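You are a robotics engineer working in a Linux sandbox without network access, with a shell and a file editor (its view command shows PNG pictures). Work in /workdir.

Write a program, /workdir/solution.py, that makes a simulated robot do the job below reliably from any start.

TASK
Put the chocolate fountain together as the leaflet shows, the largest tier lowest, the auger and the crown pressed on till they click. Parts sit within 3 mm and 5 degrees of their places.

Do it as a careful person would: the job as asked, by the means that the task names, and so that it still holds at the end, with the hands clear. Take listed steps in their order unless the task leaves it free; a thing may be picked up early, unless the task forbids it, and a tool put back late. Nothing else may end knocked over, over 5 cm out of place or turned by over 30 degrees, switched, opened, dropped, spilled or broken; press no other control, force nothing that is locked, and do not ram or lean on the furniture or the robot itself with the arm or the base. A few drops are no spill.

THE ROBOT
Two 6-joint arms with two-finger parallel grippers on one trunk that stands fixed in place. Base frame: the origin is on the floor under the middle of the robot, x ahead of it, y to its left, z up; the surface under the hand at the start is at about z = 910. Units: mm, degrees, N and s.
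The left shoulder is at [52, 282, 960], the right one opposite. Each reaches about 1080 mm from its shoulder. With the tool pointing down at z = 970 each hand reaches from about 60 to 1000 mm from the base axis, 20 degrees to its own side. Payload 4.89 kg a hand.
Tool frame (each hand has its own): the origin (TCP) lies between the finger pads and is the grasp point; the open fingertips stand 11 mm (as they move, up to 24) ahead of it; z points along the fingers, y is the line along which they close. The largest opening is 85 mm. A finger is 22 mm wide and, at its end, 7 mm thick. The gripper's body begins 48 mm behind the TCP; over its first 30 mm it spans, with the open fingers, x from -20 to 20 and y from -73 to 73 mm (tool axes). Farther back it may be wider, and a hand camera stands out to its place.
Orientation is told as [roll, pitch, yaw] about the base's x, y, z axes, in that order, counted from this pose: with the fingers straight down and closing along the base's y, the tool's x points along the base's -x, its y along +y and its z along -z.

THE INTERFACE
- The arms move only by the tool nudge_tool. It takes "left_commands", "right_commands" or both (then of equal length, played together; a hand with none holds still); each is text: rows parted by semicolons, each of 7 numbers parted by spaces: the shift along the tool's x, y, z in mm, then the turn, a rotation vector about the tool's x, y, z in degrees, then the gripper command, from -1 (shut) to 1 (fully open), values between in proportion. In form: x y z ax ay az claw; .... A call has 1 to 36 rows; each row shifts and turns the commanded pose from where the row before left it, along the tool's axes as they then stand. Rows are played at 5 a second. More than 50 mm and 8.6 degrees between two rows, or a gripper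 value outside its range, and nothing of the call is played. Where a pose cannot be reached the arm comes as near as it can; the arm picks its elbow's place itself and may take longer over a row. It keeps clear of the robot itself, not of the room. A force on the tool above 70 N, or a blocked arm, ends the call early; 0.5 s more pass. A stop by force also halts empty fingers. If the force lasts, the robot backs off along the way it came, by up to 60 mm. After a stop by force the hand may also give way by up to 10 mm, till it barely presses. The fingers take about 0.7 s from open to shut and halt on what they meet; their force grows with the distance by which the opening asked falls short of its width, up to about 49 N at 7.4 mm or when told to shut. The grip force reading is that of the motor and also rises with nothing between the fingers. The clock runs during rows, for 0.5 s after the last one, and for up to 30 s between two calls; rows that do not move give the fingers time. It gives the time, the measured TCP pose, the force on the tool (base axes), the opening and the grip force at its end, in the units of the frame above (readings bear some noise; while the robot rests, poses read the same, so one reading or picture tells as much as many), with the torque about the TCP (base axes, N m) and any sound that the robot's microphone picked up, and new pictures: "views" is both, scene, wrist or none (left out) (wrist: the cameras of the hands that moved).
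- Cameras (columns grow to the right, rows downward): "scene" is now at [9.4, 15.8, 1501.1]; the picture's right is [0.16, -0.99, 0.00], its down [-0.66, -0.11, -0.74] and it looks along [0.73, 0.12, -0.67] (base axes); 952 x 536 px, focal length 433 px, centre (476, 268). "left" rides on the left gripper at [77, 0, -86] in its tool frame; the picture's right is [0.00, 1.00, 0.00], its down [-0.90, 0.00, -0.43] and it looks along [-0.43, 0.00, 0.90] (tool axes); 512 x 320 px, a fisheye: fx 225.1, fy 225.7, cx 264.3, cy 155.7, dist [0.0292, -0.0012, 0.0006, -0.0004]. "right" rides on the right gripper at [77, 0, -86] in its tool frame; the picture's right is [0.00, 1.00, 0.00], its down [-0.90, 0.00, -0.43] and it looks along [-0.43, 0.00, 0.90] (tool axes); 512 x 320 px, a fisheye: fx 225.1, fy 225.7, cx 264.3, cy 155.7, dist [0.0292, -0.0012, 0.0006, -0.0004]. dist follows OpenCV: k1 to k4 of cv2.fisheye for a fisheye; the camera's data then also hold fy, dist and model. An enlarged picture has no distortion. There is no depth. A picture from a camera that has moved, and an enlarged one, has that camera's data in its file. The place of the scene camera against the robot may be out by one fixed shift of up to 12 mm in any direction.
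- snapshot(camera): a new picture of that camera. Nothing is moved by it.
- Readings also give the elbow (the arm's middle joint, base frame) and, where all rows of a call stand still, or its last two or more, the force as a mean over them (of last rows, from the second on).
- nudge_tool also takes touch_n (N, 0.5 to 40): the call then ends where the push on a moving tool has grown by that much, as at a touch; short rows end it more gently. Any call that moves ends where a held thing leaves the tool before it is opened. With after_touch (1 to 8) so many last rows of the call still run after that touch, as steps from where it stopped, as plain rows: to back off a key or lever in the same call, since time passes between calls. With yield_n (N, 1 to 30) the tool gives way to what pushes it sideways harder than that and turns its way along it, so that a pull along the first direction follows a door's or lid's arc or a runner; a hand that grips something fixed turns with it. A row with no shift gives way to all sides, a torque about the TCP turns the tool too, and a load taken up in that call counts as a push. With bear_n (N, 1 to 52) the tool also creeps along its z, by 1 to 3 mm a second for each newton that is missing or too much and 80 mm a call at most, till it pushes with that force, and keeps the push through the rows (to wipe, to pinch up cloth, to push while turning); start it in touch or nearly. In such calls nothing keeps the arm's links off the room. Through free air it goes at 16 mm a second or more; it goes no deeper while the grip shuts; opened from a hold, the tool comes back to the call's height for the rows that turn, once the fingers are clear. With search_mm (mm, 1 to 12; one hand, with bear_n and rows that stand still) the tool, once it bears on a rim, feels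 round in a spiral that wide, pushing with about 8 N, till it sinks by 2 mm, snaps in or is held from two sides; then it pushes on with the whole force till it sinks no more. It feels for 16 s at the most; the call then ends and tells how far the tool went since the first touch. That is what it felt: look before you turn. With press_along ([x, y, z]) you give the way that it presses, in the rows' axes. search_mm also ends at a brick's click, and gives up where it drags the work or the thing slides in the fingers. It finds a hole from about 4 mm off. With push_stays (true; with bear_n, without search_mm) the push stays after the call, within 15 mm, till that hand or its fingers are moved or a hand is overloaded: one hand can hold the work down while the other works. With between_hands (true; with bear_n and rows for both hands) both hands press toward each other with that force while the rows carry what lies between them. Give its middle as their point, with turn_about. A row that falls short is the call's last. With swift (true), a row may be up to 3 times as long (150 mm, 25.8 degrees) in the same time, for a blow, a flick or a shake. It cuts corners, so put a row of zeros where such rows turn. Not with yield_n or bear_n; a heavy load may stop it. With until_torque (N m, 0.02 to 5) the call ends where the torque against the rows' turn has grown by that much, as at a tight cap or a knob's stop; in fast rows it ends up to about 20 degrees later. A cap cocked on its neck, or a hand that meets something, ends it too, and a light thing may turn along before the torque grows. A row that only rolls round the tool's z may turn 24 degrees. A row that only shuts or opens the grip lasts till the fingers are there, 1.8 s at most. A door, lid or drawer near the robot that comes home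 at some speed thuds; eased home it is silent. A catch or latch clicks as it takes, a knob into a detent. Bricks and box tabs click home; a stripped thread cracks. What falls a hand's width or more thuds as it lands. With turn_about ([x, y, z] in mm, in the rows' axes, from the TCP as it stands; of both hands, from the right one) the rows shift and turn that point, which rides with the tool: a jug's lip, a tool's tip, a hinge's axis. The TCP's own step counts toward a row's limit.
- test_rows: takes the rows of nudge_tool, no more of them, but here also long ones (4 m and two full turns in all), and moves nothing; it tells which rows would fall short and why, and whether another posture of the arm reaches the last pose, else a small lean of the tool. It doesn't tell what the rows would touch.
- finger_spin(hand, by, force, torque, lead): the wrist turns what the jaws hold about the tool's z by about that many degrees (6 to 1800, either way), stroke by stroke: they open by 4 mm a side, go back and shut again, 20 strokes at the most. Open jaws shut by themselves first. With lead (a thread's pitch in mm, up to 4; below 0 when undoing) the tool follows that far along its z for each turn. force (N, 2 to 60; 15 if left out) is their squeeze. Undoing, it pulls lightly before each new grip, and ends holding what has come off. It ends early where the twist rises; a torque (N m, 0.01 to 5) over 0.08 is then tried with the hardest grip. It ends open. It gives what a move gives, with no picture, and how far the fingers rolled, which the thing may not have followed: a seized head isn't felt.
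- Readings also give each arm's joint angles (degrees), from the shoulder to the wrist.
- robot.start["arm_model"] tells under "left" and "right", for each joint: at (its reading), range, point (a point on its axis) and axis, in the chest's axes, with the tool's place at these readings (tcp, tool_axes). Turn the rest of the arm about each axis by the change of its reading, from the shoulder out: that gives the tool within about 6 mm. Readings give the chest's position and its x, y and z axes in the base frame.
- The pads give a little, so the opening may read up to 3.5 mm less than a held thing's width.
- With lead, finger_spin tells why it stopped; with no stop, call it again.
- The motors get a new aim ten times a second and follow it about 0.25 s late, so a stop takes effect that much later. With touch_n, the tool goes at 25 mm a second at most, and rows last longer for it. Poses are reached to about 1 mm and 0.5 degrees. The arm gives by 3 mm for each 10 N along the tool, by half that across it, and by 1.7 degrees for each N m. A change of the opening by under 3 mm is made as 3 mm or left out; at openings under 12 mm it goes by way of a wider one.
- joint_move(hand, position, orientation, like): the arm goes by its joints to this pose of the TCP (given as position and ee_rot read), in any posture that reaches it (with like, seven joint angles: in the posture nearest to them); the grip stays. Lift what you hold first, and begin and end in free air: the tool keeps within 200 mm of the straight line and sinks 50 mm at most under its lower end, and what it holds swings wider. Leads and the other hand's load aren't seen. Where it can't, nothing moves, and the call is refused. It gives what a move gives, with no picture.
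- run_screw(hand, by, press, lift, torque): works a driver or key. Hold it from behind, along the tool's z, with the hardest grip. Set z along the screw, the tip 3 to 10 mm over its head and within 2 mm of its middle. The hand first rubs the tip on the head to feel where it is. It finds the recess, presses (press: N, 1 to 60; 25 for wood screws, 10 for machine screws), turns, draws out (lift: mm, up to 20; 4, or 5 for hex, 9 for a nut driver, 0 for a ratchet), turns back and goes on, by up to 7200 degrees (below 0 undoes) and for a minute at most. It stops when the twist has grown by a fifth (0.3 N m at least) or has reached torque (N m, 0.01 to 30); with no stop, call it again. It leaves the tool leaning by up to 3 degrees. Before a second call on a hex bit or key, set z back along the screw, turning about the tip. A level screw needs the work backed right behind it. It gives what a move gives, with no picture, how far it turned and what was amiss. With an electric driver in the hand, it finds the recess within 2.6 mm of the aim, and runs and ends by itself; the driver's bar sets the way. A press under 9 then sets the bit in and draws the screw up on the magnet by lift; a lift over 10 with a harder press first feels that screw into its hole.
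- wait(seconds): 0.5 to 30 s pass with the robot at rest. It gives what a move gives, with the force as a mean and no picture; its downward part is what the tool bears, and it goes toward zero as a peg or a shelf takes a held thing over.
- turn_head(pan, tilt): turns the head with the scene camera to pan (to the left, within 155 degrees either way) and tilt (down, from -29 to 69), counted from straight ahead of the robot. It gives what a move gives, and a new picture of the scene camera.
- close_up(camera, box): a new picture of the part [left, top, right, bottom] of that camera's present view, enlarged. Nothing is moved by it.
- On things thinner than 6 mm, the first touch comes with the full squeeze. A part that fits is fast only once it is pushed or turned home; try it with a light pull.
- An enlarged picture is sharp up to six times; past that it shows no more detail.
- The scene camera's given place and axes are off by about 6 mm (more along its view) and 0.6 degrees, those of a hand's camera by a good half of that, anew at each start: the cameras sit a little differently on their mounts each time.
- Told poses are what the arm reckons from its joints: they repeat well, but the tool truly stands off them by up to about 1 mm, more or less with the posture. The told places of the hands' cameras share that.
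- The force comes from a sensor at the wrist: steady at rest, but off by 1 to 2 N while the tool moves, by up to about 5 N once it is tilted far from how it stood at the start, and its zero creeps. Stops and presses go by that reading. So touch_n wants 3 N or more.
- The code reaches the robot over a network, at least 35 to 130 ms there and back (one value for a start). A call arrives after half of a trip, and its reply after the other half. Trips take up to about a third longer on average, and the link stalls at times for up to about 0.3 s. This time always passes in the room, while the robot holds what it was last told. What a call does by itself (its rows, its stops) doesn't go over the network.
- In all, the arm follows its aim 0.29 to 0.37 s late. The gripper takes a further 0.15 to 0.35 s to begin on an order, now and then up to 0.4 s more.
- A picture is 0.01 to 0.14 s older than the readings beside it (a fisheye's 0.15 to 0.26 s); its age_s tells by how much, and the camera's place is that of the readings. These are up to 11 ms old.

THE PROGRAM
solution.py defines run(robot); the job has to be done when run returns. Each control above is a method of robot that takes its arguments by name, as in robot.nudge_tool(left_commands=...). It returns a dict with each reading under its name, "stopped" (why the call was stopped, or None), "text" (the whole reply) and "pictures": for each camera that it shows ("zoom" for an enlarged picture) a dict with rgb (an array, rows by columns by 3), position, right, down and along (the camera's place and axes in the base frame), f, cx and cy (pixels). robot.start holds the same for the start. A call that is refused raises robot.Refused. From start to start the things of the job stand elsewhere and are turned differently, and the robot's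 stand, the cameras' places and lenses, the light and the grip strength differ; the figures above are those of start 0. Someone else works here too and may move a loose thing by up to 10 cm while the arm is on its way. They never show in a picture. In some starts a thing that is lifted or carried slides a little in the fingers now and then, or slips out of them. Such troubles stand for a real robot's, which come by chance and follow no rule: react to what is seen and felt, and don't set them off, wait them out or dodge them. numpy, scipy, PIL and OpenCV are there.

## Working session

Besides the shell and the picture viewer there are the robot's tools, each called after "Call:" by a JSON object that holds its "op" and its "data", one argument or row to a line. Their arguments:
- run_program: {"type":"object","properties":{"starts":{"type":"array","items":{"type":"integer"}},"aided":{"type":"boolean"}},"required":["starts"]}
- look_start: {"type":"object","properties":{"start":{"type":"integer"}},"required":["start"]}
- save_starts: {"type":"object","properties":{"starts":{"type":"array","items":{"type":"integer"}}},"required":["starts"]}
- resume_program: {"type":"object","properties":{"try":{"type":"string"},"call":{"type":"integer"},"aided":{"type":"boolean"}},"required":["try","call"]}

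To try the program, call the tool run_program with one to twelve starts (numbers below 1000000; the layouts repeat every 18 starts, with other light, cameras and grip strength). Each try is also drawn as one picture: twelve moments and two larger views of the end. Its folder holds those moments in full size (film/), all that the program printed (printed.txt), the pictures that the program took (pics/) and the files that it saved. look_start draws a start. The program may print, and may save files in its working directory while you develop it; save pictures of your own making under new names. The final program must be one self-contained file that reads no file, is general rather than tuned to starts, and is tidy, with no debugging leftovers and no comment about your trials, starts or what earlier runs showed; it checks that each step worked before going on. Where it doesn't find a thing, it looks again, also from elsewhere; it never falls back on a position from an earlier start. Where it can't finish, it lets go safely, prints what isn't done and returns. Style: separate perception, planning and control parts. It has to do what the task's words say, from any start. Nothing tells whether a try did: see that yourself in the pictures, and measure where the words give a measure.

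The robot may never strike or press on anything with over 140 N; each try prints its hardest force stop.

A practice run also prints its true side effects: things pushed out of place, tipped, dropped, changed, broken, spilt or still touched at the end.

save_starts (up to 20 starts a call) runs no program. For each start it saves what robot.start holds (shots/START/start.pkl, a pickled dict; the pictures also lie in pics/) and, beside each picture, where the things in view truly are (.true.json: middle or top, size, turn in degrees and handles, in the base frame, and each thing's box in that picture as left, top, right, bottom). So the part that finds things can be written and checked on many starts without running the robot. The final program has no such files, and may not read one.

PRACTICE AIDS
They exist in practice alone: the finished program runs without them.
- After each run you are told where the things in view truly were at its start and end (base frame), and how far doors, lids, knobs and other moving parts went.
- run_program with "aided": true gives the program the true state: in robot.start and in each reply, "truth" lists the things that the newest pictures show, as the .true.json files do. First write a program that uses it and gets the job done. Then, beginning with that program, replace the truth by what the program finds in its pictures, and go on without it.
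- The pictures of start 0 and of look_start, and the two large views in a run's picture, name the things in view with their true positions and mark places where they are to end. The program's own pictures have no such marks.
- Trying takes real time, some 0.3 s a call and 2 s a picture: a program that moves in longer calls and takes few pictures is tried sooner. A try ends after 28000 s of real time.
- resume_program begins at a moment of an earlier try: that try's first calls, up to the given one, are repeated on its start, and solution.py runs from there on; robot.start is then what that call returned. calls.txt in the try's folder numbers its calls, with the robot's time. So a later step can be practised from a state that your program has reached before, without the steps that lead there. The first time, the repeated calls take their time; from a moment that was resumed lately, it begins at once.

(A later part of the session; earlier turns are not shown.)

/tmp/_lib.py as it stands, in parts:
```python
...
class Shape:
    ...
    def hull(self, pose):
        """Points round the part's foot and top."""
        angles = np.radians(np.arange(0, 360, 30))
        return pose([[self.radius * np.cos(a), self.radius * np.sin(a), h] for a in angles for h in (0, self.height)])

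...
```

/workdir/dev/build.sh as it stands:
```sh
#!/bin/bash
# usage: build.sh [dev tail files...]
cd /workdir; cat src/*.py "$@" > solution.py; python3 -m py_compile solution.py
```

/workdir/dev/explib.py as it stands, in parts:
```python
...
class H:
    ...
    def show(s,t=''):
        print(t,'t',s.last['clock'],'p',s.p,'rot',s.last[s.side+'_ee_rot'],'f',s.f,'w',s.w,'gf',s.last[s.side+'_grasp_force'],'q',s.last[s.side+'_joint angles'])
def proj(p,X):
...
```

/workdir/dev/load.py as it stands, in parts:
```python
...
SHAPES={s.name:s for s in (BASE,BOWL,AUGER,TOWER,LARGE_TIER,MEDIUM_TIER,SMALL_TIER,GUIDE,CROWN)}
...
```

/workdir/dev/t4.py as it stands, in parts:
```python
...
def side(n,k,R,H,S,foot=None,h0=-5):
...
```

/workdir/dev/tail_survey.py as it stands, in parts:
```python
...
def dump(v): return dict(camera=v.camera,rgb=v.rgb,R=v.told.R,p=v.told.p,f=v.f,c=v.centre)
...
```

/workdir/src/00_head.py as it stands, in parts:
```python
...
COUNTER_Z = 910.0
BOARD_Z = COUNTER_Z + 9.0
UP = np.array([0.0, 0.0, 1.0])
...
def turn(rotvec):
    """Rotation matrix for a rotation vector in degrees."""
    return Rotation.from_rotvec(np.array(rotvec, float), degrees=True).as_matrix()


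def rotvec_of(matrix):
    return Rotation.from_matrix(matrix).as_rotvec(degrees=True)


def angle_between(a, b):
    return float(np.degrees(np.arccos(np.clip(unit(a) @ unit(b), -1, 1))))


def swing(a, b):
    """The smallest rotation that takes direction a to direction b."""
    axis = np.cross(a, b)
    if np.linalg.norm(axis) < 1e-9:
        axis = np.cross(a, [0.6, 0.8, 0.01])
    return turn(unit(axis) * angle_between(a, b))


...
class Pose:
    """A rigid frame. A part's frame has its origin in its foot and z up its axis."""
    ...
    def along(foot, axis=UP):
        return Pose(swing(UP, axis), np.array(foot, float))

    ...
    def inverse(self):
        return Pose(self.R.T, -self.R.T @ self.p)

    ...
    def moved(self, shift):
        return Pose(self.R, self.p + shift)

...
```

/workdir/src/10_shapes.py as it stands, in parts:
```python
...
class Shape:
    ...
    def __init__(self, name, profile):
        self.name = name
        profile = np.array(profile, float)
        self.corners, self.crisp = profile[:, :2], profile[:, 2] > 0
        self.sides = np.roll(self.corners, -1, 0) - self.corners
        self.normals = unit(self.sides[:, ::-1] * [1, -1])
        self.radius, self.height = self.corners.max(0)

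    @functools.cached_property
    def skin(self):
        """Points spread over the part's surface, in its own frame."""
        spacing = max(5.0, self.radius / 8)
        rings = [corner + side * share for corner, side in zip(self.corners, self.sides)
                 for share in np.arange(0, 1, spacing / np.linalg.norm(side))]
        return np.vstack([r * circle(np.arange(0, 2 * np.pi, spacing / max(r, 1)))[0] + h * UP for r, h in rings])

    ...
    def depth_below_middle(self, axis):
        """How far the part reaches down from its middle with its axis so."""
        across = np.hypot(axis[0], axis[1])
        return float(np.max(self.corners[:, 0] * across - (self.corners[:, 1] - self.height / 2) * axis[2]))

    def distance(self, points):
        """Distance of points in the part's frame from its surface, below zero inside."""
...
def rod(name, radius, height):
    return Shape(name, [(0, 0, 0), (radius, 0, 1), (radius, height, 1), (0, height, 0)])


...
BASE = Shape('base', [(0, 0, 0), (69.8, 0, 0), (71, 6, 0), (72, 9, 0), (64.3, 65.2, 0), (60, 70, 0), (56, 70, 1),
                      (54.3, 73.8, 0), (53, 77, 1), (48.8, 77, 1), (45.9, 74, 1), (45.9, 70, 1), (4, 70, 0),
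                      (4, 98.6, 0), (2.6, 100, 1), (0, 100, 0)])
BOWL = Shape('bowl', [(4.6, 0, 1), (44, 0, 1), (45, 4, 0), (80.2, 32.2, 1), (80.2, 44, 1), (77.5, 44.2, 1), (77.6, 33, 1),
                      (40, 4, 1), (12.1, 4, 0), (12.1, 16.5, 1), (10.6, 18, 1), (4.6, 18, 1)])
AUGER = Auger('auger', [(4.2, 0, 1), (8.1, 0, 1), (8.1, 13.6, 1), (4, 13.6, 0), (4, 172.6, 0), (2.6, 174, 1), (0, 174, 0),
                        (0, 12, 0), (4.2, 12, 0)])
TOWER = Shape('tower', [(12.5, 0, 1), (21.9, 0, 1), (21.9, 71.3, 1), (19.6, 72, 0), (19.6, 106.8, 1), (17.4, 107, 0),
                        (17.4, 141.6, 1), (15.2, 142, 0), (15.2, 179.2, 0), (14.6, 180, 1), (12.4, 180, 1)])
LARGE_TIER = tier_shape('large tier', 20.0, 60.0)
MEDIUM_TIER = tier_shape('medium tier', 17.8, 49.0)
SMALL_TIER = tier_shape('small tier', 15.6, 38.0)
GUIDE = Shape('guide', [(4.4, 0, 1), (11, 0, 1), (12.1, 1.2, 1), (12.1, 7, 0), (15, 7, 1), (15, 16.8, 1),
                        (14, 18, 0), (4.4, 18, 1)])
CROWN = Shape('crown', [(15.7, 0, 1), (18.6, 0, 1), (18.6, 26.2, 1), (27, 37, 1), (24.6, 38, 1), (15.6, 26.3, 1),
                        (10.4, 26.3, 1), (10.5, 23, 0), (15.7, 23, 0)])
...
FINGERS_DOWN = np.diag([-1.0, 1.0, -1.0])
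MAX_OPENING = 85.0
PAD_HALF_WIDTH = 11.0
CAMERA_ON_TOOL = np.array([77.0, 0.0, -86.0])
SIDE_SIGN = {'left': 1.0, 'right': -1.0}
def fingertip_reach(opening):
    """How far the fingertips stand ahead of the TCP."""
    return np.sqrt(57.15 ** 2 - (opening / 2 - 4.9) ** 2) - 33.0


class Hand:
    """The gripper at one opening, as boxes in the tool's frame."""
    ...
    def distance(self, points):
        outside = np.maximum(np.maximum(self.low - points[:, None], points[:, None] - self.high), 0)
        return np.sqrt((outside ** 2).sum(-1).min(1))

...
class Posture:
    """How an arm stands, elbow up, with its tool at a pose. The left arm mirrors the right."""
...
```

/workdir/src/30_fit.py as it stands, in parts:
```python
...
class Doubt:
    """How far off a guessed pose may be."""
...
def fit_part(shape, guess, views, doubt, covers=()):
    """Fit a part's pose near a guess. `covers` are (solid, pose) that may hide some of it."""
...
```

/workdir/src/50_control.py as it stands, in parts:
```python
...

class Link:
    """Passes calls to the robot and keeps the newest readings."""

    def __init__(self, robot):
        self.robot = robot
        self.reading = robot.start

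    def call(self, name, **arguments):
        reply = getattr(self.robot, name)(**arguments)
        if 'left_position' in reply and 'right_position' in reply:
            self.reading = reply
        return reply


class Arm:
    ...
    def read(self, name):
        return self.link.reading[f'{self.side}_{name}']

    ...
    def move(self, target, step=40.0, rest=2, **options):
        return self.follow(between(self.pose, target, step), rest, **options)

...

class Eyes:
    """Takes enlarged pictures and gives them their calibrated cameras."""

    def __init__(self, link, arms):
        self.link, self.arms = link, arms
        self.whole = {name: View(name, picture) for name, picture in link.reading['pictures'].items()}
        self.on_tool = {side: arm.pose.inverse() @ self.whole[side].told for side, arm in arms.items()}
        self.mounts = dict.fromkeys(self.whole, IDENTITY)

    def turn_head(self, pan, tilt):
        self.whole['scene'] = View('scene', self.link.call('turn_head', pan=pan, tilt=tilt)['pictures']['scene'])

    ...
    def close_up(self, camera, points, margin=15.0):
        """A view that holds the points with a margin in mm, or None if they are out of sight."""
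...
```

```bash
cd /workdir; cat > src/40_plan.py <<'E'


# =============================================================================
# Planning: the leaflet's steps and the ways to hold each part
# =============================================================================

@dataclass(frozen=True)
class Band:
    """A round stretch of a part for the pads: its width, the lowest height that they may
    reach, and the angles between the fingers and the part's axis that suit it, best first."""
    width: float
    low: float
    leans: tuple


@dataclass(frozen=True)
class Step:
    """One step of the leaflet. Heights are those of the part's foot over the counter:
    `entry` where it first meets the fountain, `seat` where it is home."""
    part: Shape
    mate: Shape
    entry: float
    seat: float
    band: Band
    clicks: bool = False
    turning_bands: tuple = ()


STEPS = (
    Step(BOWL, BASE, 100, 70, Band(24.2, 5.2, (0, 10))),
    Step(AUGER, BOWL, 100, 88, Band(22.4, 121, (0, 20, 35)), clicks=True),
    Step(TOWER, AUGER, 262, 74, Band(30.4, 145, (0, 20, 35)),
         turning_bands=(Band(30.4, 145, (45, 55, 35)), Band(43.8, 25, (90, 110)), Band(43.8, 2, (90, 110, 125)))),
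    Step(LARGE_TIER, TOWER, 262, 130, Band(46.8, 19, (48,))),
    Step(MEDIUM_TIER, TOWER, 262, 165, Band(42.4, 19, (48,))),
    Step(SMALL_TIER, TOWER, 262, 200, Band(38.0, 19, (0, 25, 45))),
    Step(GUIDE, TOWER, 262, 247, Band(30.0, 8.5, (0, 20)), turning_bands=(Band(30.0, 2, (0, 25, 45, 55)),)),
    Step(CROWN, TOWER, 265, 242, Band(54.0, 22, (0, 20)), clicks=True),
)
HOVER_GAP = 10.0
FINGER_PLAY = 16.0
STAND_OFF = 70.0


def hand_axes(yaw=0.0, lean=0.0):
    """Tool axes with the fingers leaning from straight down toward the heading `yaw`."""
    return turn([0, 0, yaw]) @ turn([0, -lean, 0]) @ FINGERS_DOWN


def grip_on(band, yaw, lean, aside=0.0):
    """The tool's pose in a part's frame, with the part's axis across the ends of the pads."""
    axes, angle = hand_axes(yaw, lean), np.radians(lean)
    height = band.low + PAD_HALF_WIDTH * (abs(np.cos(angle)) + abs(np.sin(angle)))
    pads = turn([0, 0, yaw]) @ [-aside * np.sign(lean), 0.0, height]
    return Pose(axes, pads - (fingertip_reach(band.width) - PAD_HALF_WIDTH) * axes[:, 2])


def backed(pose, distance):
    return pose.moved(-distance * pose.axis)


def viewing_pose(target, distance, yaw=0.0, slant=15.0):
    """Tool pose whose camera sees the target, clear of the fingers, `slant` off the vertical."""
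    axes = hand_axes(yaw, slant - 15.0)
    sight = hand_axes(yaw, slant)[:, 2]
    return Pose(axes, np.asarray(target, float) - distance * sight - axes @ CAMERA_ON_TOOL)


def parked_pose(side):
    return Pose(hand_axes(), np.array([430.0, 470.0 * SIDE_SIGN[side], 1290.0]))


def calibration_poses(side):
    target = np.array([660.0, 230.0 * SIDE_SIGN[side], COUNTER_Z])
    looks = (0, 40), (-65, 12), (0, 5), (65, 12), (-25 * SIDE_SIGN[side], 35)
    return target, [viewing_pose(target, 420.0, yaw, slant) for yaw, slant in looks]


def way_between(side, start, end):
    """The straight way as a function of its share, turning the wrist the way round that it can.

    Also returns the way's length and its turn.
    """
    tip = rotvec_of(swing(start.axis, end.axis))
    roll = rotvec_of((turn(tip) @ start.R).T @ end.R)[2]
    roll += 360 * round((Posture(side, end).roll - Posture(side, start).roll - roll) / 360)

    def pose_at(share):
        return Pose(turn(tip * share) @ start.R @ turn([0, 0, roll * share]), start.p + (end.p - start.p) * share)

    return pose_at, np.linalg.norm(end.p - start.p), np.hypot(np.linalg.norm(tip), roll)


def between(side, start, end, step):
    """Poses along the straight way, at most `step` mm apart, easing in and out if it is long."""
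    pose_at, length, angle = way_between(side, start, end)
    rows = max(length / step, angle / min(8.0, step / 4 + 1))
    speeds = np.ones(max(int(np.ceil(rows)), 1))
    if step > 8 and rows > 1:
        speeds = np.concatenate([[0.35, 0.7], speeds[2:], [0.7, 0.35]])
    return [pose_at(share) for share in np.cumsum(speeds) / speeds.sum()]


# =============================================================================
# Planning: room to move
# =============================================================================

@dataclass(frozen=True)
class Load:
    """A part in a hand, with its pose in the tool's frame."""
    part: Shape
    in_hand: Pose


@dataclass(frozen=True)
class Pick:
    """A planned grip, and where the tool is to put the part down (None: on the fountain)."""
    side: str
    band: Band
    tool: Pose
    put_down: Pose = None


class World:
    """What is known of the counter: the board's pose and the pose of each part."""

    board_half = np.array([105.0, 290.0])
    studs = (rod('peg', 12, 20), [70.0, -30.0, 0.0]), (rod('socket', 14, 14), [70.0, 60.0, 0.0])
    clutter_top = COUNTER_Z + 125.0

    def __init__(self, board, parts):
        self.board, self.parts = board, parts
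        base = parts[BASE].p
        leaflet = itertools.product(np.arange(-110, 110, 12), (-105, -140, -200), np.arange(0, 275, 12))
        self.fixtures = [stud.skin + board(place) for stud, place in self.studs] + [base + list(leaflet)]

    def on_axis(self, height):
        """The upright pose on the fountain's axis at a height over the counter."""
        return Pose.along([*self.parts[BASE].p[:2], COUNTER_Z + height])

    def floor(self, points, margin=0.0):
        on_board = np.all(np.abs(self.board.inverse()(points)[..., :2]) < self.board_half + margin, axis=-1)
        return np.where(on_board, BOARD_Z, COUNTER_Z)

    def intrusion(self, points):
        """How deep points lie in the space behind the board, where other things stand."""
        behind = self.board.inverse()(points)[:, 0] - self.board_half[0] - 25
        return np.maximum(np.minimum(behind, self.clutter_top - points[:, 2]), 0)

    def cloud(self, without=()):
        skins = [pose(part.skin) for part, pose in self.parts.items() if part not in without]
        return np.vstack(skins + self.fixtures)


def clearance(side, tool, hand, cloud, load=None):
    """How near the arm, its hand and its load come to a cloud of points, up to 40 mm."""
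    local = tool.inverse()(cloud)
    near = local[np.all((local > [-95, -120, -285]) & (local < [140, 120, 65]), axis=1)]
    gaps = [40.0, Posture(side, tool).distance(cloud[::7]), hand.distance(near).min(initial=40.0)]
    if load:
        local = load.in_hand.inverse()(local)
        near = local[np.linalg.norm(local - load.part.height / 2 * UP, axis=1) < load.part.bulk_radius + 40]
        gaps.append(load.part.distance(near).min(initial=40.0))
    return min(gaps)


def strain(side, tool):
    """A cost for how awkwardly the arm stands; infinite if it cannot stand so."""
    posture = Posture(side, tool)
    lean = angle_between(tool.axis, -UP)
    if not posture.possible or lean > 62 or posture.joints[3:, 2].min() < COUNTER_Z + 100:
        return np.inf
    return max(posture.stretch - 750, 0) / 25 + (posture.roll / 110) ** 2 + (lean / 60) ** 2


def crowding(gap):
    return np.inf if gap < 4 else (max(22 - gap, 0) / 8) ** 2


def cheapest(options, further_cost):
    """Of (cost, option) pairs, the one that costs least with its further cost added, or None."""
    best, least = None, np.inf
    for cost, option in sorted(options, key=lambda pair: pair[0]):
        if cost >= least:
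            break
        cost += further_cost(option)
        if cost < least:
            best, least = option, cost
    return best


def plan_route(world, side, start, goal, opening, load=None):
    """The corners of the shortest way found that keeps clear of everything, or None."""
    hand, cloud = Hand(opening), world.cloud(without=[load and load.part])

    def gap(tool):
        if not Posture(side, tool).possible:
            return -1.0
        points = tool(hand.corners)
        if load:
            points = np.vstack([points, (tool @ load.in_hand)(load.part.skin[::9])])
        headroom = (points[:, 2] - BOARD_Z).min()
        return min(clearance(side, tool, hand, cloud, load), headroom, 40 - 4 * world.intrusion(points).max())

    def raised(pose, height):
        return pose.moved(max(height - pose.p[2], 0.0) * UP)

    @functools.cache
    def free(first, second, margin):
        pose_at, length, angle = way_between(side, first, second)
        shares = np.linspace(0, 1, int(length / 25 + angle / 10) + 3)
        needed = min(margin, gap(start) - 2 if first is start else margin, gap(goal) - 2 if second is goal else margin)
        return all(gap(pose_at(share)) >= needed for share in np.concatenate([shares[1::2], shares[2::2]]))

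    straight = way_between(side, start, goal)[0]
    heights = min(start.p[2], goal.p[2]) + np.arange(0, 330, 40)
    lifts = [start] + [raised(start, h) for h in heights if h > start.p[2] + 5]
    turns = [straight(share) for share in (0.35, 0.7, 1.0)]
    turns = [Pose(p.R, np.array([p.p[0] - pull, p.p[1], h])) for p in turns for h in heights for pull in (0, 120)]
    routes = [[start, goal]] + [[start, lift, via, goal] for lift in lifts for via in turns]
    routes.sort(key=lambda route: sum(np.linalg.norm(a.p - b.p) for a, b in zip(route, route[1:])) + 20 * len(route))
    for margin in (22.0, 8.0):
        for route in routes:
            legs = [(a, b) for a, b in zip(route, route[1:]) if a is not b]
            if all(free(a, b, margin) for a, b in sorted(legs, key=lambda leg: leg[0] is not start)):
                return [b for _, b in legs]
    return None


# =============================================================================
# Planning: grips
# =============================================================================

def grips_at(world, part, pose, side, bands, asides=(0.0,)):
    """The grips on a part that an arm can reach above the part's support, as (cost, Pick)."""
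    frame = Pose.along(pose.p, pose.axis)
    heading = np.degrees(np.arctan2(pose.axis[1], pose.axis[0])) if pose.tilt > 3 else 0.0
    yaws = heading + np.arange(0, 360, 15 if pose.tilt < 40 else 180)
    lowest = part.middle(pose)[2] - part.depth_below_middle(pose.axis)
    options = []
    for order, band in enumerate(bands):
        corners = np.vstack([Hand(band.width).corners, Hand(band.width + FINGER_PLAY).corners])
        for (rank, size), yaw, aside in itertools.product(enumerate(band.leans), yaws, asides):
            for lean in {size, -size}:
                tool = frame @ grip_on(band, yaw, lean, aside)
                points = tool(corners)
                headroom = points[:, 2] - np.maximum(world.floor(points, 2.0), lowest)
                if headroom.min() < 2.0:
                    continue
                cost = strain(side, tool) + 0.5 * strain(side, backed(tool, STAND_OFF)) + 0.8 * rank + 0.3 * order
                cost += crowding(headroom[corners[:, 2] < -60].min()) / 3 + world.intrusion(points).mean() / 6
                options.append((cost + abs(aside) / 6 + 3 * abs(tool.R[2, 1]), Pick(side, band, tool)))
    return options


def grip_crowding(world, part):
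    cloud = world.cloud(without=[part])

    def cost(pick):
        hand = Hand(min(pick.band.width + FINGER_PLAY, MAX_OPENING))
        gaps = [clearance(pick.side, backed(pick.tool, back), hand, cloud) for back in (0, STAND_OFF / 2, STAND_OFF)]
        return crowding(min(gaps))

    return cost


def poses_over(target, in_hand):
    """Tool poses that bring a part held so to the target, turned every way about the target's axis."""
    return [target @ Pose(turn([0, 0, yaw]), np.zeros(3)) @ in_hand.inverse() for yaw in range(0, 360, 15)]


def plan_insertion(world, step, in_hand):
    """The right tool's pose that holds the part just over its entry into the fountain, or None."""
    drop = (step.entry + HOVER_GAP - step.seat) * UP
    cloud, hand = world.cloud(without=[BASE] + [s.part for s in STEPS[:STEPS.index(step) + 1]]), Hand(step.band.width)
    options = [(strain('right', tool) + strain('right', tool.moved(-drop)) + 3 * abs(tool.R[1, 0]), tool)
               for tool in poses_over(world.on_axis(step.entry + HOVER_GAP), in_hand)]
    return cheapest(options, lambda tool: crowding(clearance('right', tool.moved(-drop), hand, cloud)))


def plan_put_down(world, part, pick, in_hand, axes):
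    """A tool pose that lays the part on a free place of the board with its axis along one of `axes`."""
    cloud, hand, load = world.cloud(without=[part]), Hand(pick.band.width + FINGER_PLAY), Load(part, in_hand)
    options = []
    for x, y, axis in itertools.product((-40, 0), (-210, -150, -90), axes):
        middle = world.board([x, y, part.depth_below_middle(axis)])
        for tool in poses_over(Pose.along(middle - axis * part.height / 2, axis), in_hand):
            if tool(hand.corners)[:, 2].min() > BOARD_Z + 1 and abs(tool.R[2, 1]) < 0.14:
                options.append((strain(pick.side, tool) + 0.5 * strain(pick.side, backed(tool, STAND_OFF)), tool))
    return cheapest(options, lambda tool: crowding(clearance(pick.side, tool, hand, cloud, load) - 10))


def plan_pick(world, step):
    """The grip that brings the part on best: straight to the fountain if that can be done,
    else upright onto the board, else flat onto the board with its top toward the robot."""
    part, pose = step.part, world.parts[step.part]
    crowded = grip_crowding(world, part)

    def in_hand(pick):
        return pick.tool.inverse() @ pose

    def direct_cost(pick):
        cost = crowded(pick)
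        return cost if cost < np.inf and plan_insertion(world, step, in_hand(pick)) else np.inf

    direct = cheapest(grips_at(world, part, pose, 'right', [step.band]), direct_cost)
    if direct:
        return direct
    asides = (0.0, 4.0, 7.0) if pose.tilt > 40 else (0.0,)
    options = [o for side in SIDE_SIGN for o in grips_at(world, part, pose, side, (step.band, *step.turning_bands), asides)]
    for axes in ([UP], [turn([0, 0, yaw]) @ [-1.0, 0.0, 0.0] for yaw in (0, 30, 60)]):
        places = {}

        def turning_cost(pick):
            cost = crowded(pick)
            places[id(pick)] = cost < np.inf and plan_put_down(world, part, pick, in_hand(pick), axes)
            return cost + strain(pick.side, places[id(pick)]) / 4 if places[id(pick)] else np.inf

        pick = cheapest(options, turning_cost)
        if pick:
            return Pick(pick.side, pick.band, pick.tool, places[id(pick)])
    return None


def plan_view(world, side, target, looks):
    """The best tool pose for a look at the target, of looks (distance, yaw, slant) given best first."""
    cloud, hand = world.cloud(), Hand(MAX_OPENING)
    poses = [viewing_pose(target, *look) for look in looks]
    options = [(strain(side, pose) / 4 + rank / 4, pose) for rank, pose in enumerate(poses)]
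    return cheapest(options, lambda pose: crowding(clearance(side, pose, hand, cloud) - 15))
E
python3 - <<'E'
s=open('/workdir/src/10_shapes.py').read()
s=s.replace("""        self.radius, self.height = self.corners.max(0)

    @functools""","""        self.radius, self.height = self.corners.max(0)

    @property
    def bulk_radius(self):
        return np.hypot(self.radius, self.height / 2)

    @functools""")
open('/workdir/src/10_shapes.py','w').write(s)
s=open('/workdir/src/50_control.py').read()
s=s.replace("between(self.pose, target, step)","between(self.side, self.pose, target, step)")
open('/workdir/src/50_control.py','w').write(s)
E
cat >> dev/load.py <<'E'
NAMES={'fountain motor base':'base','fountain bowl':'bowl','fountain tower':'tower','large tier':'large tier','medium tier':'medium tier','small tier':'small tier','auger guide':'guide','auger':'auger','fountain crown':'crown'}
def truth_of(i):
    f=glob.glob(f'/workdir/shots/{i%18}/**/*scene*.true.json',recursive=True)[0]
    T=json.load(open(f)); T=T if isinstance(T,list) else T['things']
    return {NAMES.get(t['name'],t['name']):t for t in T}
AXES={(1,'tower'):(90,-3),(3,'tower'):(90,0),(8,'tower'):(90,0),(13,'tower'):(90,0),(7,'tower'):(90,-22),(0,'guide'):(26,0),(11,'guide'):(58,-40),(15,'guide'):(90,2),(17,'crown'):(20,90)}
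def true_world(i):
    T=truth_of(i);b=T['fountain parts board'];parts={}
    for n,s in SHAPES.items():
        t=T[n];tilt,h=AXES.get((i%18,n),(t['tilt'],90));ax=turn([0,0,h])@turn([0,tilt,0])@UP
        parts[s]=Pose.along(np.array(t['centre'])-ax*s.height/2,ax)
    return World(Pose(turn([0,0,b['yaw']+90]),np.array([*b['centre'][:2],BOARD_Z])),parts)
E
cat > dev/t9.py <<'E'
exec(open('/workdir/dev/load.py').read())
def desc(side,t):
    q=Posture(side,t);return f"{side[0]} lean{angle_between(t.axis,-UP):.0f} hd{np.degrees(np.arctan2(t.axis[1],t.axis[0])):.0f} roll{q.roll:.0f} st{q.stretch:.0f}"
for i in map(int,sys.argv[1:]):
    w=true_world(i);print('layout',i);here={s:parked_pose(s) for s in SIDE_SIGN}
    for st in STEPS:
        for k in range(4):
            t0=time.time();p=plan_pick(w,st);t1=time.time()
            if not p: print('  ',st.part.name,'NO PLAN');break
            ih=p.tool.inverse()@w.parts[st.part]
            r1=plan_route(w,p.side,here[p.side],backed(p.tool,STAND_OFF),85)
            goal=p.put_down.moved(30*UP) if p.put_down else plan_insertion(w,st,ih)
            r2=plan_route(w,p.side,p.tool.moved(30*UP),goal,p.band.width,Load(st.part,ih))
            print('  ',st.part.name,desc(p.side,p.tool),f'rel{angle_between(ih.axis,-UP):.0f} w{p.band.width} low{p.band.low}','->','BOARD' if p.put_down else '',desc(p.side,goal),'routes',r1 and len(r1),r2 and len(r2),f'{t1-t0:.1f}+{time.time()-t1:.1f}s')
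            if p.put_down: w.parts[st.part]=p.put_down@ih;here[p.side]=backed(p.put_down,STAND_OFF)
            else:
                here['right']=goal.moved(40*UP);break
        w.parts[st.part]=w.on_axis(st.seat)
E
python3 dev/t9.py 4 0 7 13 15
```

```text
layout 4
   bowl r lean0 hd0 roll-7 st568 rel0 w24.2 low5.2 ->  r lean0 hd0 roll2 st544 routes 2 2 0.0+0.1s
   auger r lean20 hd60 roll-24 st732 rel20 w22.4 low121 ->  r lean20 hd0 roll2 st533 routes 2 2 0.1+0.7s
   tower r lean20 hd30 roll2 st683 rel20 w30.4 low145 ->  r lean20 hd-0 roll2 st683 routes 2 2 0.0+0.3s
   large tier r lean48 hd45 roll-5 st432 rel48 w46.8 low19 ->  r lean48 hd-0 roll2 st449 routes 1 2 0.0+0.7s
   medium tier r lean48 hd45 roll1 st573 rel48 w42.4 low19 ->  r lean48 hd-0 roll2 st449 routes 1 2 0.0+1.0s
   small tier r lean45 hd60 roll-6 st720 rel45 w38.0 low19 ->  r lean45 hd0 roll2 st463 routes 1 2 0.0+1.3s
   guide r lean20 hd45 roll-5 st744 rel20 w30.0 low8.5 ->  r lean20 hd-0 roll2 st571 routes 1 2 0.0+0.4s
   crown l lean0 hd0 roll-6 st549 rel0 w54.0 low22 -> BOARD l lean0 hd0 roll0 st595 routes 1 2 0.1+0.1s
   crown r lean0 hd0 roll-2 st572 rel0 w54.0 low22 ->  r lean0 hd0 roll2 st667 routes 2 2 0.0+0.3s
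layout 0
   bowl r lean0 hd0 roll-4 st559 rel0 w24.2 low5.2 ->  r lean0 hd0 roll5 st565 routes 2 2 0.0+0.2s
   auger r lean20 hd60 roll-21 st763 rel20 w22.4 low121 ->  r lean20 hd0 roll6 st551 routes 2 2 0.0+0.5s
   tower r lean20 hd30 roll5 st714 rel20 w30.4 low145 ->  r lean20 hd-0 roll6 st698 routes 2 2 0.0+0.3s
   large tier r lean48 hd45 roll-4 st496 rel48 w46.8 low19 ->  r lean48 hd-0 roll5 st469 routes 1 2 0.0+0.6s
   medium tier r lean48 hd45 roll5 st636 rel48 w42.4 low19 ->  r lean48 hd-0 roll5 st469 routes 1 2 0.0+1.1s
   small tier r lean36 hd53 roll-7 st795 rel45 w38.0 low19 ->  r lean45 hd0 roll5 st482 routes 1 2 0.0+1.0s
   guide r lean6 hd180 roll26 st756 rel20 w30.0 low8.5 ->  r lean20 hd0 roll6 st588 routes 1 1 0.0+0.1s
   crown r lean20 hd45 roll-2 st783 rel20 w54.0 low22 ->  r lean20 hd-0 roll6 st599 routes 1 2 0.0+0.3s
layout 7
   bowl r lean0 hd0 roll1 st472 rel0 w24.2 low5.2 ->  r lean0 hd0 roll-8 st548 routes 1 2 0.0+0.1s
   auger r lean20 hd30 roll2 st662 rel20 w22.4 low121 ->  r lean20 hd-0 roll-9 st534 routes 1 2 0.0+0.2s
   tower l lean0 hd-106 roll7 st673 rel90 w43.8 low2 -> BOARD l lean8 hd-30 roll85 st631 routes 1 1 0.3+0.1s
   tower r lean45 hd60 roll-71 st262 rel45 w30.4 low145 -> BOARD r lean45 hd150 roll25 st682 routes 2 3 0.2+0.2s
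   tower r lean0 hd0 roll-1 st557 rel0 w30.4 low145 ->  r lean0 hd-21 roll-8 st769 routes 1 2 0.0+0.3s
   large tier r lean48 hd30 roll1 st388 rel48 w46.8 low19 ->  r lean48 hd-0 roll-8 st446 routes 1 2 0.0+0.6s
   medium tier r lean48 hd45 roll-3 st481 rel48 w42.4 low19 ->  r lean48 hd-0 roll-8 st446 routes 1 2 0.0+1.0s
   small tier r lean15 hd36 roll-10 st750 rel25 w38.0 low19 ->  r lean25 hd0 roll-9 st556 routes 1 2 0.0+1.3s
   guide r lean20 hd30 roll7 st706 rel20 w30.0 low8.5 ->  r lean20 hd-0 roll-9 st572 routes 1 2 0.0+0.4s
   crown r lean20 hd45 roll-3 st764 rel20 w54.0 low22 ->  r lean20 hd-0 roll-8 st583 routes 1 2 0.0+0.3s
layout 13
   bowl r lean0 hd0 roll1 st526 rel0 w24.2 low5.2 ->  r lean0 hd0 roll-5 st593 routes 1 2 0.0+0.1s
   auger r lean20 hd30 roll1 st709 rel20 w22.4 low121 ->  r lean20 hd-0 roll-6 st573 routes 1 2 0.0+0.2s
   tower l lean20 hd0 roll-24 st700 rel110 w43.8 low2 -> BOARD l lean20 hd-120 roll95 st674 routes 1 2 0.4+0.1s
   tower r lean55 hd60 roll113 st278 rel35 w30.4 low145 ->  r lean35 hd-0 roll-6 st644 routes 2 None 0.0+13.1s
   large tier r lean48 hd30 roll0 st440 rel48 w46.8 low19 ->  r lean48 hd-0 roll-5 st484 routes 1 2 0.0+0.7s
   medium tier r lean48 hd45 roll-3 st560 rel48 w42.4 low19 ->  r lean48 hd-0 roll-5 st484 routes 1 2 0.0+1.1s
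   small tier r lean25 hd45 roll3 st726 rel25 w38.0 low19 ->  r lean25 hd-0 roll-6 st592 routes 1 2 0.0+1.2s
   guide r lean20 hd105 roll-76 st728 rel20 w30.0 low8.5 ->  r lean20 hd-0 roll-6 st608 routes 1 2 0.1+0.4s
   crown l lean0 hd0 roll5 st606 rel0 w54.0 low22 -> BOARD l lean0 hd0 roll1 st638 routes 1 1 0.1+0.1s
   crown r lean0 hd0 roll-5 st591 rel0 w54.0 low22 ->  r lean0 hd0 roll-5 st708 routes 1 2 0.0+0.3s
layout 15
   bowl r lean0 hd0 roll1 st477 rel0 w24.2 low5.2 ->  r lean0 hd0 roll-8 st465 routes 1 2 0.0+0.1s
   auger r lean0 hd0 roll-40 st723 rel0 w22.4 low121 ->  r lean0 hd0 roll-8 st553 routes 1 3 0.1+1.0s
   tower r lean0 hd0 roll1 st702 rel0 w30.4 low145 ->  r lean0 hd0 roll-8 st711 routes 2 2 0.0+0.3s
   large tier r lean48 hd30 roll4 st357 rel48 w46.8 low19 ->  r lean48 hd-0 roll-10 st386 routes 1 2 0.0+0.6s
   medium tier r lean48 hd45 roll-1 st454 rel48 w42.4 low19 ->  r lean48 hd-0 roll-10 st386 routes 1 3 0.0+1.4s
   small tier r lean25 hd45 roll8 st672 rel25 w38.0 low19 ->  r lean25 hd-0 roll-10 st497 routes 1 2 0.0+1.2s
   guide l lean45 hd-178 roll-4 st744 rel45 w30.0 low2 -> BOARD l lean45 hd-43 roll-0 st468 routes 1 1 0.1+0.1s
   guide r lean0 hd0 roll1 st442 rel0 w30.0 low8.5 ->  r lean0 hd123 roll-8 st593 routes 2 2 0.1+0.3s
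   crown r lean20 hd45 roll1 st755 rel20 w54.0 low22 ->  r lean20 hd-0 roll-10 st523 routes 1 2 0.0+0.3s
```

```bash
cd /workdir; python3 - <<'E'
s=open('/workdir/src/50_control.py').read()
a=s.index("class Link:");b=s.index("class Eyes:")
s=s[:a]+'''class Mishap(Exception):
    """Something went wrong that a fresh look and another try may mend."""


class Link:
    """Passes calls to the robot and keeps the newest readings."""

    def __init__(self, robot):
        self.robot = robot
        self.reading = robot.start

    def call(self, name, **arguments):
        reply = getattr(self.robot, name)(**arguments)
        if 'left_position' in reply and 'right_position' in reply:
            self.reading = reply
        return reply


class Arm:
    """One arm with its gripper. Moves are reckoned from the measured pose."""

    def __init__(self, link, side):
        self.link, self.side = link, side
        self.claw = 1.0
        self.load = None

    def read(self, name):
        return self.link.reading[f'{self.side}_{name}']

    @property
    def pose(self):
        turned = Rotation.from_euler('xyz', self.read('ee_rot'), degrees=True).as_matrix()
        return Pose(turned @ FINGERS_DOWN, np.array(self.read('position'), float))

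    @property
    def width(self):
        return float(self.read('width'))

    @property
    def force(self):
        return np.array(self.read('force'), float)

    @property
    def load_pose(self):
        return self.pose @ self.load.in_hand

    def play(self, steps, **options):
        """Play steps (shift and turn in the tool's axes); returns the last reply."""
        for first in range(0, len(steps), 36):
            rows = ';'.join(' '.join(f'{v:.3f}' for v in (*step, self.claw)) for step in steps[first:first + 36])
            reply = self.link.call('nudge_tool', views='none', **{f'{self.side}_commands': rows}, **options)
            if reply['stopped']:
                break
        return reply

    def follow(self, poses, rest=2, **options):
        steps, here = [], self.pose
        for pose in poses:
            step = here.inverse() @ pose
            steps.append([*step.p, *rotvec_of(step.R)])
            here = pose
        return self.play(steps + [[0.0] * 6] * rest, **options)

    def move(self, target, step=40.0, rest=2, **options):
        return self.follow(between(self.side, self.pose, target, step), rest, **options)

    def shift(self, offset, step=20.0, rest=2, **options):
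        return self.move(self.pose.moved(offset), step, rest, **options)

    def travel(self, corners):
        step = 30.0 if self.load else 42.0
        legs = zip([self.pose] + corners, corners)
        return self.follow([pose for a, b in legs for pose in between(self.side, a, b, step)], rest=3)

    def feel_way(self, offset, step, force=6.0):
        """Shift gently; tells whether the whole way was free."""
        return not self.shift(offset, step, rest=1, touch_n=force)['stopped']

    def set_opening(self, width):
        self.claw = float(np.clip(2 * width / MAX_OPENING - 1, -1, 1))
        return self.play([[0.0] * 6] * 2)


'''+s[b:]
open('/workdir/src/50_control.py','w').write(s)
E
cat > src/60_job.py <<'E'


# =============================================================================
# The job
# =============================================================================

def other(side):
    return 'left' if side == 'right' else 'right'


def correction(old, new):
    """The smallest motion that takes a round part from one pose to another."""
    rotation = swing(old.axis, new.axis)
    return Pose(rotation, new.p - rotation @ old.p)


class Job:
    def __init__(self, robot):
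        self.link = Link(robot)
        self.arms = {side: Arm(self.link, side) for side in SIDE_SIGN}
        self.eyes = Eyes(self.link, self.arms)
        self.world = None
        self.seated = [BASE]

    # --- moving ---------------------------------------------------------------

    def go(self, side, goal):
        arm = self.arms[side]
        if np.linalg.norm(arm.pose.p - goal.p) < 2 and np.linalg.norm(rotvec_of(arm.pose.R.T @ goal.R)) < 1:
            return
        route = plan_route(self.world, side, arm.pose, goal, arm.width, arm.load)
        if not route:
            raise Mishap(f'no free way for the {side} hand')
        stopped = arm.travel(route)['stopped']
        if stopped or np.linalg.norm(arm.pose.p - goal.p) > 6:
            raise Mishap(f'the {side} hand did not get there ({stopped})')

    def park(self, side):
        self.go(side, parked_pose(side))

    # --- looking --------------------------------------------------------------

    def calibrate(self):
        self.eyes.turn_head(0, 42)
        for side, arm in self.arms.items():
            arm.move(parked_pose(side), rest=0)
        views = []
        for side, arm in self.arms.items():
            target, poses = calibration_poses(side)
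            for pose in poses:
                arm.move(pose, rest=3)
                views.append(self.eyes.close_up(side, target, 200))
            arm.move(parked_pose(side))
        panorama = self.eyes.panorama(np.array(list(itertools.product((380, 920), (-520, 520), (910, 1100)))))
        self.eyes.mounts, _ = calibrate(views + [panorama])
        return panorama, views

    def look(self, cameras, points, margin=15.0):
        return list(filter(None, (self.eyes.close_up(camera, points, margin) for camera in cameras)))

    def covers(self, part):
        """All that may hide some of a part."""
        hands = [(Hand(arm.width), arm.pose) for arm in self.arms.values()]
        return hands + [(shape, pose) for shape, pose in self.world.parts.items() if shape is not part]

    def confirm(self, part, cameras):
        """Fit a loose part again where it was last seen."""
        guess = self.world.parts[part]
        views = self.look(cameras, part.hull(guess))
        doubt = Doubt(3.0, 1.0, 0.3) if guess.tilt < 2 else Doubt(3.0, 2.0, 4.0)
        fit = fit_part(part, guess, views, doubt, self.covers(part))
        note('confirm', part, guess, fit, views)
        if fit.match < 0.25:
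            raise Mishap(f'the {part.name} is not where it was')
        self.world.parts[part] = fit.pose

    def watch_fountain(self, height):
        """Bring the left hand's camera to the side of the fountain."""
        looks = [(distance, yaw, slant) for slant in (68, 55, 42) for distance in (330, 400) for yaw in (-90, -70, -110)]
        pose = plan_view(self.world, 'left', self.world.on_axis(height).p, looks)
        if pose:
            self.arms['left'].set_opening(MAX_OPENING)
            self.go('left', pose)

    def sight_on_fountain(self, step):
        """Measure the held part against the fountain, each camera being set by the mate that it sees."""
        arm, world = self.arms['right'], self.world
        world.parts[step.part] = arm.load_pose
        mate = world.parts[step.mate]
        around = step.mate.hull(mate)
        around[:, 2] = np.maximum(around[:, 2], around[:, 2].max() - 75)
        views = self.look(('scene', 'left', 'right'), np.vstack([around, step.part.hull(arm.load_pose)]), 8.0)
        fit = agree_on(step.mate, mate, views, self.covers(step.mate))
        note('mate', step.mate, mate, fit, views)
        if fit.match < 0.2:
            raise Mishap('the fountain is not where it was')
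        for part in self.seated:
            world.parts[part] = world.parts[part].moved((fit.pose.p - mate.p) * [1, 1, 0])
        held = fit_part(step.part, arm.load_pose, views, Doubt(2.5, 2.5, 2.5), self.covers(step.part))
        note('held', step.part, arm.load_pose, held, views)
        if held.match < 0.2:
            raise Mishap(f'the {step.part.name} is not seen in the hand')
        arm.load = Load(step.part, arm.pose.inverse() @ held.pose)

    # --- handling -------------------------------------------------------------

    def take(self, step):
        part = step.part
        for _ in range(3):
            pick = plan_pick(self.world, step)
            if not pick:
                raise Mishap(f'no grip found for the {part.name}')
            arm, planned = self.arms[pick.side], self.world.parts[part]
            self.park(other(pick.side))
            arm.set_opening(MAX_OPENING)
            self.go(pick.side, backed(pick.tool, STAND_OFF))
            self.confirm(part, (pick.side, 'scene'))
            found = self.world.parts[part]
            if np.linalg.norm(found.p - planned.p) < 5 and angle_between(found.axis, planned.axis) < 4:
                break
        tool = correction(planned, found) @ pick.tool
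        arm.set_opening(pick.band.width + FINGER_PLAY)
        arm.move(backed(tool, 45), 20.0, rest=1)
        if not (arm.feel_way(backed(tool, 10).p - arm.pose.p, 5.0) and arm.feel_way(tool.p - arm.pose.p, 2.5)):
            raise Mishap(f'the fingers met something on the way to the {part.name}')
        arm.set_opening(0)
        say('gripped', arm.width, arm.read('grasp_force'), arm.force, arm.pose.p - tool.p)
        if not -4.0 < arm.width - pick.band.width < 2.0:
            raise Mishap(f'the grip on the {part.name} is not as planned')
        arm.load = Load(part, arm.pose.inverse() @ found)
        if arm.shift(30 * UP, 8.0, rest=1)['stopped']:
            raise Mishap(f'the {part.name} did not come up')
        say('lifted', arm.width, arm.force)
        return pick

    def let_go(self, side, width):
        arm = self.arms[side]
        self.world.parts[arm.load.part], arm.load = arm.load_pose, None
        arm.set_opening(width + FINGER_PLAY)
        arm.move(backed(arm.pose, STAND_OFF), 15.0)

    def put_down(self, pick):
        arm = self.arms[pick.side]
        self.go(pick.side, pick.put_down.moved(30 * UP))
        arm.shift(-22 * UP, 8.0, rest=1)
        arm.feel_way(-14 * UP, 1.2, force=4.0)
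        say('put down', arm.load_pose.p, arm.force)
        self.let_go(pick.side, pick.band.width)

    def line_up(self, step):
        arm = self.arms['right']
        hover = plan_insertion(self.world, step, arm.load.in_hand)
        if not hover:
            raise Mishap(f'the {step.part.name} cannot be brought over the fountain')
        self.go('right', hover.moved(5 * UP))
        self.watch_fountain(step.entry + step.part.height / 3)
        for _ in range(3):
            self.sight_on_fountain(step)
            held, wanted = arm.load_pose, self.world.on_axis(step.entry + HOVER_GAP)
            arm.move(correction(held, wanted) @ arm.pose, 6.0, rest=3)
            say('corrected', wanted.p - held.p, held.tilt, 'left', wanted.p - arm.load_pose.p, arm.load_pose.tilt)
            if np.linalg.norm((held.p - wanted.p)[:2]) < 3 and held.tilt < 1.2:
                break

    def lower(self, step):
        arm = self.arms['right']
        for height, pace in ((step.entry - 22, 2.0), (step.seat + 18, 4.0), (step.seat - 4, 1.5)):
            height = max(height, step.seat - 4)
            if arm.load_pose.p[2] > COUNTER_Z + height + 1:
                free = arm.feel_way(self.world.on_axis(height).p - arm.load_pose.p, pace)
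                say('lower', height, free, arm.load_pose.p - self.world.on_axis(0).p, arm.force, self.link.reading['stopped'])
                if not free:
                    break
E
cat >> src/30_fit.py <<'E'


def agree_on(shape, guess, views, covers):
    """Fit an upright part, and shift each view's camera so that it shows the part just there."""
    joint = fit_part(shape, guess, views, Doubt(2.5, 1.0, 0.01), covers)
    for view in views:
        own = fit_part(shape, joint.pose, [view], Doubt(1.2, 1.0, 0.01), covers)
        if own.match > 0.25:
            view.pose = view.pose.moved(joint.pose.p - own.pose.p)
    return fit_part(shape, joint.pose, views, Doubt(0.3, 0.3, 0.01), covers)
E
cat > dev/dbg.py <<'E'

import pickle,time
from PIL import Image
np.set_printoptions(precision=2,suppress=True,linewidth=200)
NAMES={'fountain motor base':'base','fountain bowl':'bowl','fountain tower':'tower','large tier':'large tier','medium tier':'medium tier','small tier':'small tier','auger guide':'guide','auger':'auger','fountain crown':'crown'}
SHAPES={s.name:s for s in (BASE,BOWL,AUGER,TOWER,LARGE_TIER,MEDIUM_TIER,SMALL_TIER,GUIDE,CROWN)}
_N=[0];_JOB=[None]
def say(*a):
    j=_JOB[0]
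    print(f"[{j.link.count}]" if j else '',*[f'{x:.2f}' if isinstance(x,float) else x for x in a])
def _dump(v): return dict(camera=v.camera,rgb=v.rgb,R=v.pose.R,p=v.pose.p,f=v.f,c=v.centre)
def note(tag,part,guess,fit,views):
    _N[0]+=1
    say(f'#{_N[0]}',tag,part.name,fit.pose.p,'d',fit.pose.p-guess.p,'tilt',fit.pose.tilt,'m',fit.match,np.array(fit.by_view))
    j=_JOB[0]
    pickle.dump(dict(tag=tag,part=part.name,guess=(guess.R,guess.p),fit=(fit.pose.R,fit.pose.p),views=[_dump(v) for v in views],
        hands=[(a.width,a.pose.R,a.pose.p) for a in j.arms.values()],parts={s.name:(p.R,p.p) for s,p in j.world.parts.items()} if j.world else {}),open(f'note{_N[0]:03d}.pkl','wb'))
_call=Link.call
def _counted(self,name,**k):
    self.count+=1
    r=_call(self,name,**k)
    for key in r:
        if 'sound' in key and r[key]: say('SOUND',key,r[key])
    return r
Link.call=_counted;Link.count=0
def truth_of(reply): return {NAMES.get(t['name'],t['name']):t for t in reply['truth']}
E
cat > dev/tail_a.py <<'E'

def run(robot):
    job=Job(robot);_JOB[0]=job
    T=truth_of(robot.start)
    pano,views=job.calibrate()
    b=T['fountain parts board'];parts={}
    for n,s in SHAPES.items():
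        g=Pose.along(np.array(T[n]['centre'])-UP*s.height/2)
        fits=[fit_part(s,g@Pose(turn([0,0,a]),np.zeros(3)),[pano]+views,Doubt(3,1,0.3)) for a in (range(0,360,30) if s.spins else [0])]
        f=max(fits,key=lambda f:f.match);parts[s]=f.pose;print(n,f.pose.p,round(f.match,2))
    job.world=World(Pose(turn([0,0,b['yaw']+90]),np.array([*b['centre'][:2],BOARD_Z])),parts)
    arm=job.arms['right']
    for step in STEPS:
        say('==',step.part.name)
        while True:
            pick=job.take(step)
            if not pick.put_down: break
            job.put_down(pick)
        job.line_up(step)
        job.lower(step)
        if step.clicks:
            down=arm.pose.R.T@-UP
            r=arm.play([[0]*6]*12,bear_n=48,press_along=list(map(float,down)))
            say('pressed',arm.load_pose.p-job.world.on_axis(0).p,arm.force,r['text'],list(r))
        job.let_go('right',step.band.width)
        job.seated.append(step.part)
        g=job.world.parts[step.part]
        vs=job.look(('scene','left','right'),step.part.hull(g))
        f=fit_part(step.part,g,vs,Doubt(2,3,2),job.covers(step.part));note('seat',step.part,g,f,vs)
        say('seat',f.pose.p-job.world.on_axis(0).p)
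        job.world.parts[step.part]=correction(f.pose,job.world.on_axis(step.seat))@f.pose
    job.park('left');job.park('right')
E
dev/build.sh dev/dbg.py dev/tail_a.py
```

```text
(no output)
```

Call:
{"op": "run_program", "data": {
  "starts": [4],
  "aided": true
}}

```text
start 4: the program crashed; ended at 448 s after 224 calls; force stops 0; side effects: none; picture: runs/011_start4/film.png
truly, at the start (base frame, mm): fountain motor base middle [587.0, -269.0, 960.0], turned -90.0 degrees; fountain bowl middle [577.0, -54.0, 941.0], turned -91.0 degrees; fountain tower middle [651.0, 110.0, 1009.0], turned -91.0 degrees; large tier middle [503.0, 115.0, 934.0], turned -78.0 degrees; medium tier middle [537.0, 261.0, 934.0], turned -91.0 degrees; small tier middle [537.0, 430.0, 934.0], turned -42.0 degrees; auger guide middle [664.0, 263.0, 928.0], turned 94.0 degrees; auger middle [653.0, 200.0, 1006.0], turned -91.0 degrees; fountain crown middle [666.0, 380.0, 938.0], turned -72.0 degrees; fountain parts board middle [582.0, 141.0, 922.0], turned -91.0 degrees; cream jug middle [810.0, 242.0, 960.0], turned 150.0 degrees
truly, at the end (base frame, mm): fountain motor base middle [587.0, -269.0, 960.0], turned -90.0 degrees; fountain bowl middle [591.0, -269.0, 1002.0], turned -121.0 degrees; fountain tower middle [591.0, -270.0, 1074.0], turned -121.0 degrees; large tier middle [591.0, -270.0, 1055.0], turned -124.0 degrees; medium tier middle [591.0, -270.0, 1091.0], turned -140.0 degrees; small tier middle [591.0, -269.0, 1125.0], turned -102.0 degrees; auger guide middle [592.0, -270.0, 1171.0], turned 49.0 degrees; auger middle [591.0, -269.0, 1085.0], turned -165.0 degrees; fountain crown middle [607.0, 160.0, 938.0], turned -91.0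 degrees; fountain parts board middle [582.0, 141.0, 922.0], turned -91.0 degrees; baking top drawer middle [639.0, 210.0, 764.0], slid to 0.0 (shut 0.0, open 355.0); cream jug middle [810.0, 242.0, 960.0], turned 150.0 degrees; kitchen scale middle [850.0, 20.0, 919.0], turned -90.0 degrees; leaflet middle [564.0, -603.0, 1043.0], turned -90.0 degrees; dessert spoon middle [839.0, -122.0, 914.0], turned 178.0 degrees; bean cup middle [777.0, 440.0, 948.0], turned -180.0 degrees
truly, parts that move: baking top drawer slides from 0 (shut) to 355 (open) mm: 0 at the start, 0 to 0 on the way, 0 at the end; mill crank turns from 0 (shut) to 360 (open) degrees: 0 at the start, 0 to 0 on the way, 0 at the end; kitchen scale tare button slides from 0 (shut) to 2 (open) mm: -0 at the start, -0 to -0 on the way, -0 at the end; mixing left drawer slides from 0 (shut) to 355 (open) mm: 0 at the start, 0 to 0 on the way, 0 at the end; baking second drawer slides from 0 (shut) to 355 (open) mm: 0 at the start, 0 to 0 on the way, 0 at the end; grounds drawer slides from 0 (shut) to 80 (open) mm: 0 at the start, 0 to 0 on the way, 0 at the end
0.40 [0.44 0.38 0.39]
[179] #25 held small tier [ 591.33 -270.96 1180.98] d [ 0.31 -0.91 -1.12] tilt 0.31 m 0.43 [0.56 0.38 0.36]
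[180] corrected [-0.14  0.24  1.02] 0.31 left [-0.24  0.24 -0.08] 0.31
[181] lower 240 True [  0.34  -0.44 240.78] [2.  1.3 0.6] None
[182] lower 218 True [ -0.36   0.36 218.48] [2.3 1.7 0.3] None
[183] lower 196 False [  0.54   0.26 199.78] [2.8 1.1 1.5] stopped in row 16 (right hand): the force on the tool changed by as much as was asked; the commanded pose now lies on the row's line, as far along as the tool got
[188] #26 seat small tier [ 591.12 -270.04 1110.2 ] d [-0.62  0.41  0.42] tilt 0.46 m 0.37 [0.5  0.16 0.45]
[188] seat [ -0.08   0.67 200.2 ]
[188] == guide
[193] #27 confirm guide [663.78 263.08 918.99] d [ 0.27 -0.97 -0.32] tilt 0.14 m 0.58 [0.94 0.26]
[198] gripped 29.30 44.80 [ 0.1 -0.1  0.4] [-0.09 -0.35 -0.01]
[199] lifted 29.30 [ 0.2  0.6 -0.8]
[205] #28 mate tower [ 591.31 -269.94  983.38] d [ 0.11  0.77 -0.62] tilt 0.00 m 0.62 [0.59 0.6  0.65]
[205] #29 held guide [ 591.93 -270.29 1188.5 ] d [-0.15 -0.2  -0.59] tilt 0.16 m 0.56 [0.65 0.44 0.55]
[206] corrected [-0.62  0.35 -6.5 ] 0.16 left [0.28 0.45 0.3 ] 0.16
[207] lower 243 False [  0.22   0.05 251.5 ] [ 0.9  0.8 -0.9] stopped in row 14 (right hand): the force on the tool changed by as much as was asked; the commanded pose now lies on the row's line, as far along as the tool got
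[212] #30 seat guide [ 590.47 -270.38 1163.15] d [-1.06 -0.49  1.65] tilt 0.97 m 0.53 [0.65 0.14 0.82]
[212] seat [ -0.84  -0.44 253.15]
[212] == crown
[217] #31 confirm crown [664.51 380.41 920.46] d [-1.09 -0.97  1.2 ] tilt 0.32 m 0.63 [0.72 0.55]
[222] gripped 53.70 44.60 [0.4 0.1 0.6] [-0.21 -0.54 -0.16]
[223] lifted 53.70 [-0.3  0.3 -0.7]
Traceback (most recent call last):
  File "solution.py", line 1293, in run
    job.put_down(pick)
    ~~~~~~~~~~~~^^^^^^
  File "solution.py", line 1220, in put_down
    self.go(pick.side, pick.put_down.moved(30 * UP))
    ~~~~~~~^^^^^^^^^^^^^^^^^^^^^^^^^^^^^^^^^^^^^^^^^
  File "solution.py", line 1112, in go
    raise Mishap(f'the {side} hand did not get there ({stopped})')
<run_path>.Mishap: the left hand did not get there (stopped in row 13 (left hand): the held thing left the tool; the commanded pose is now the measured one)
```

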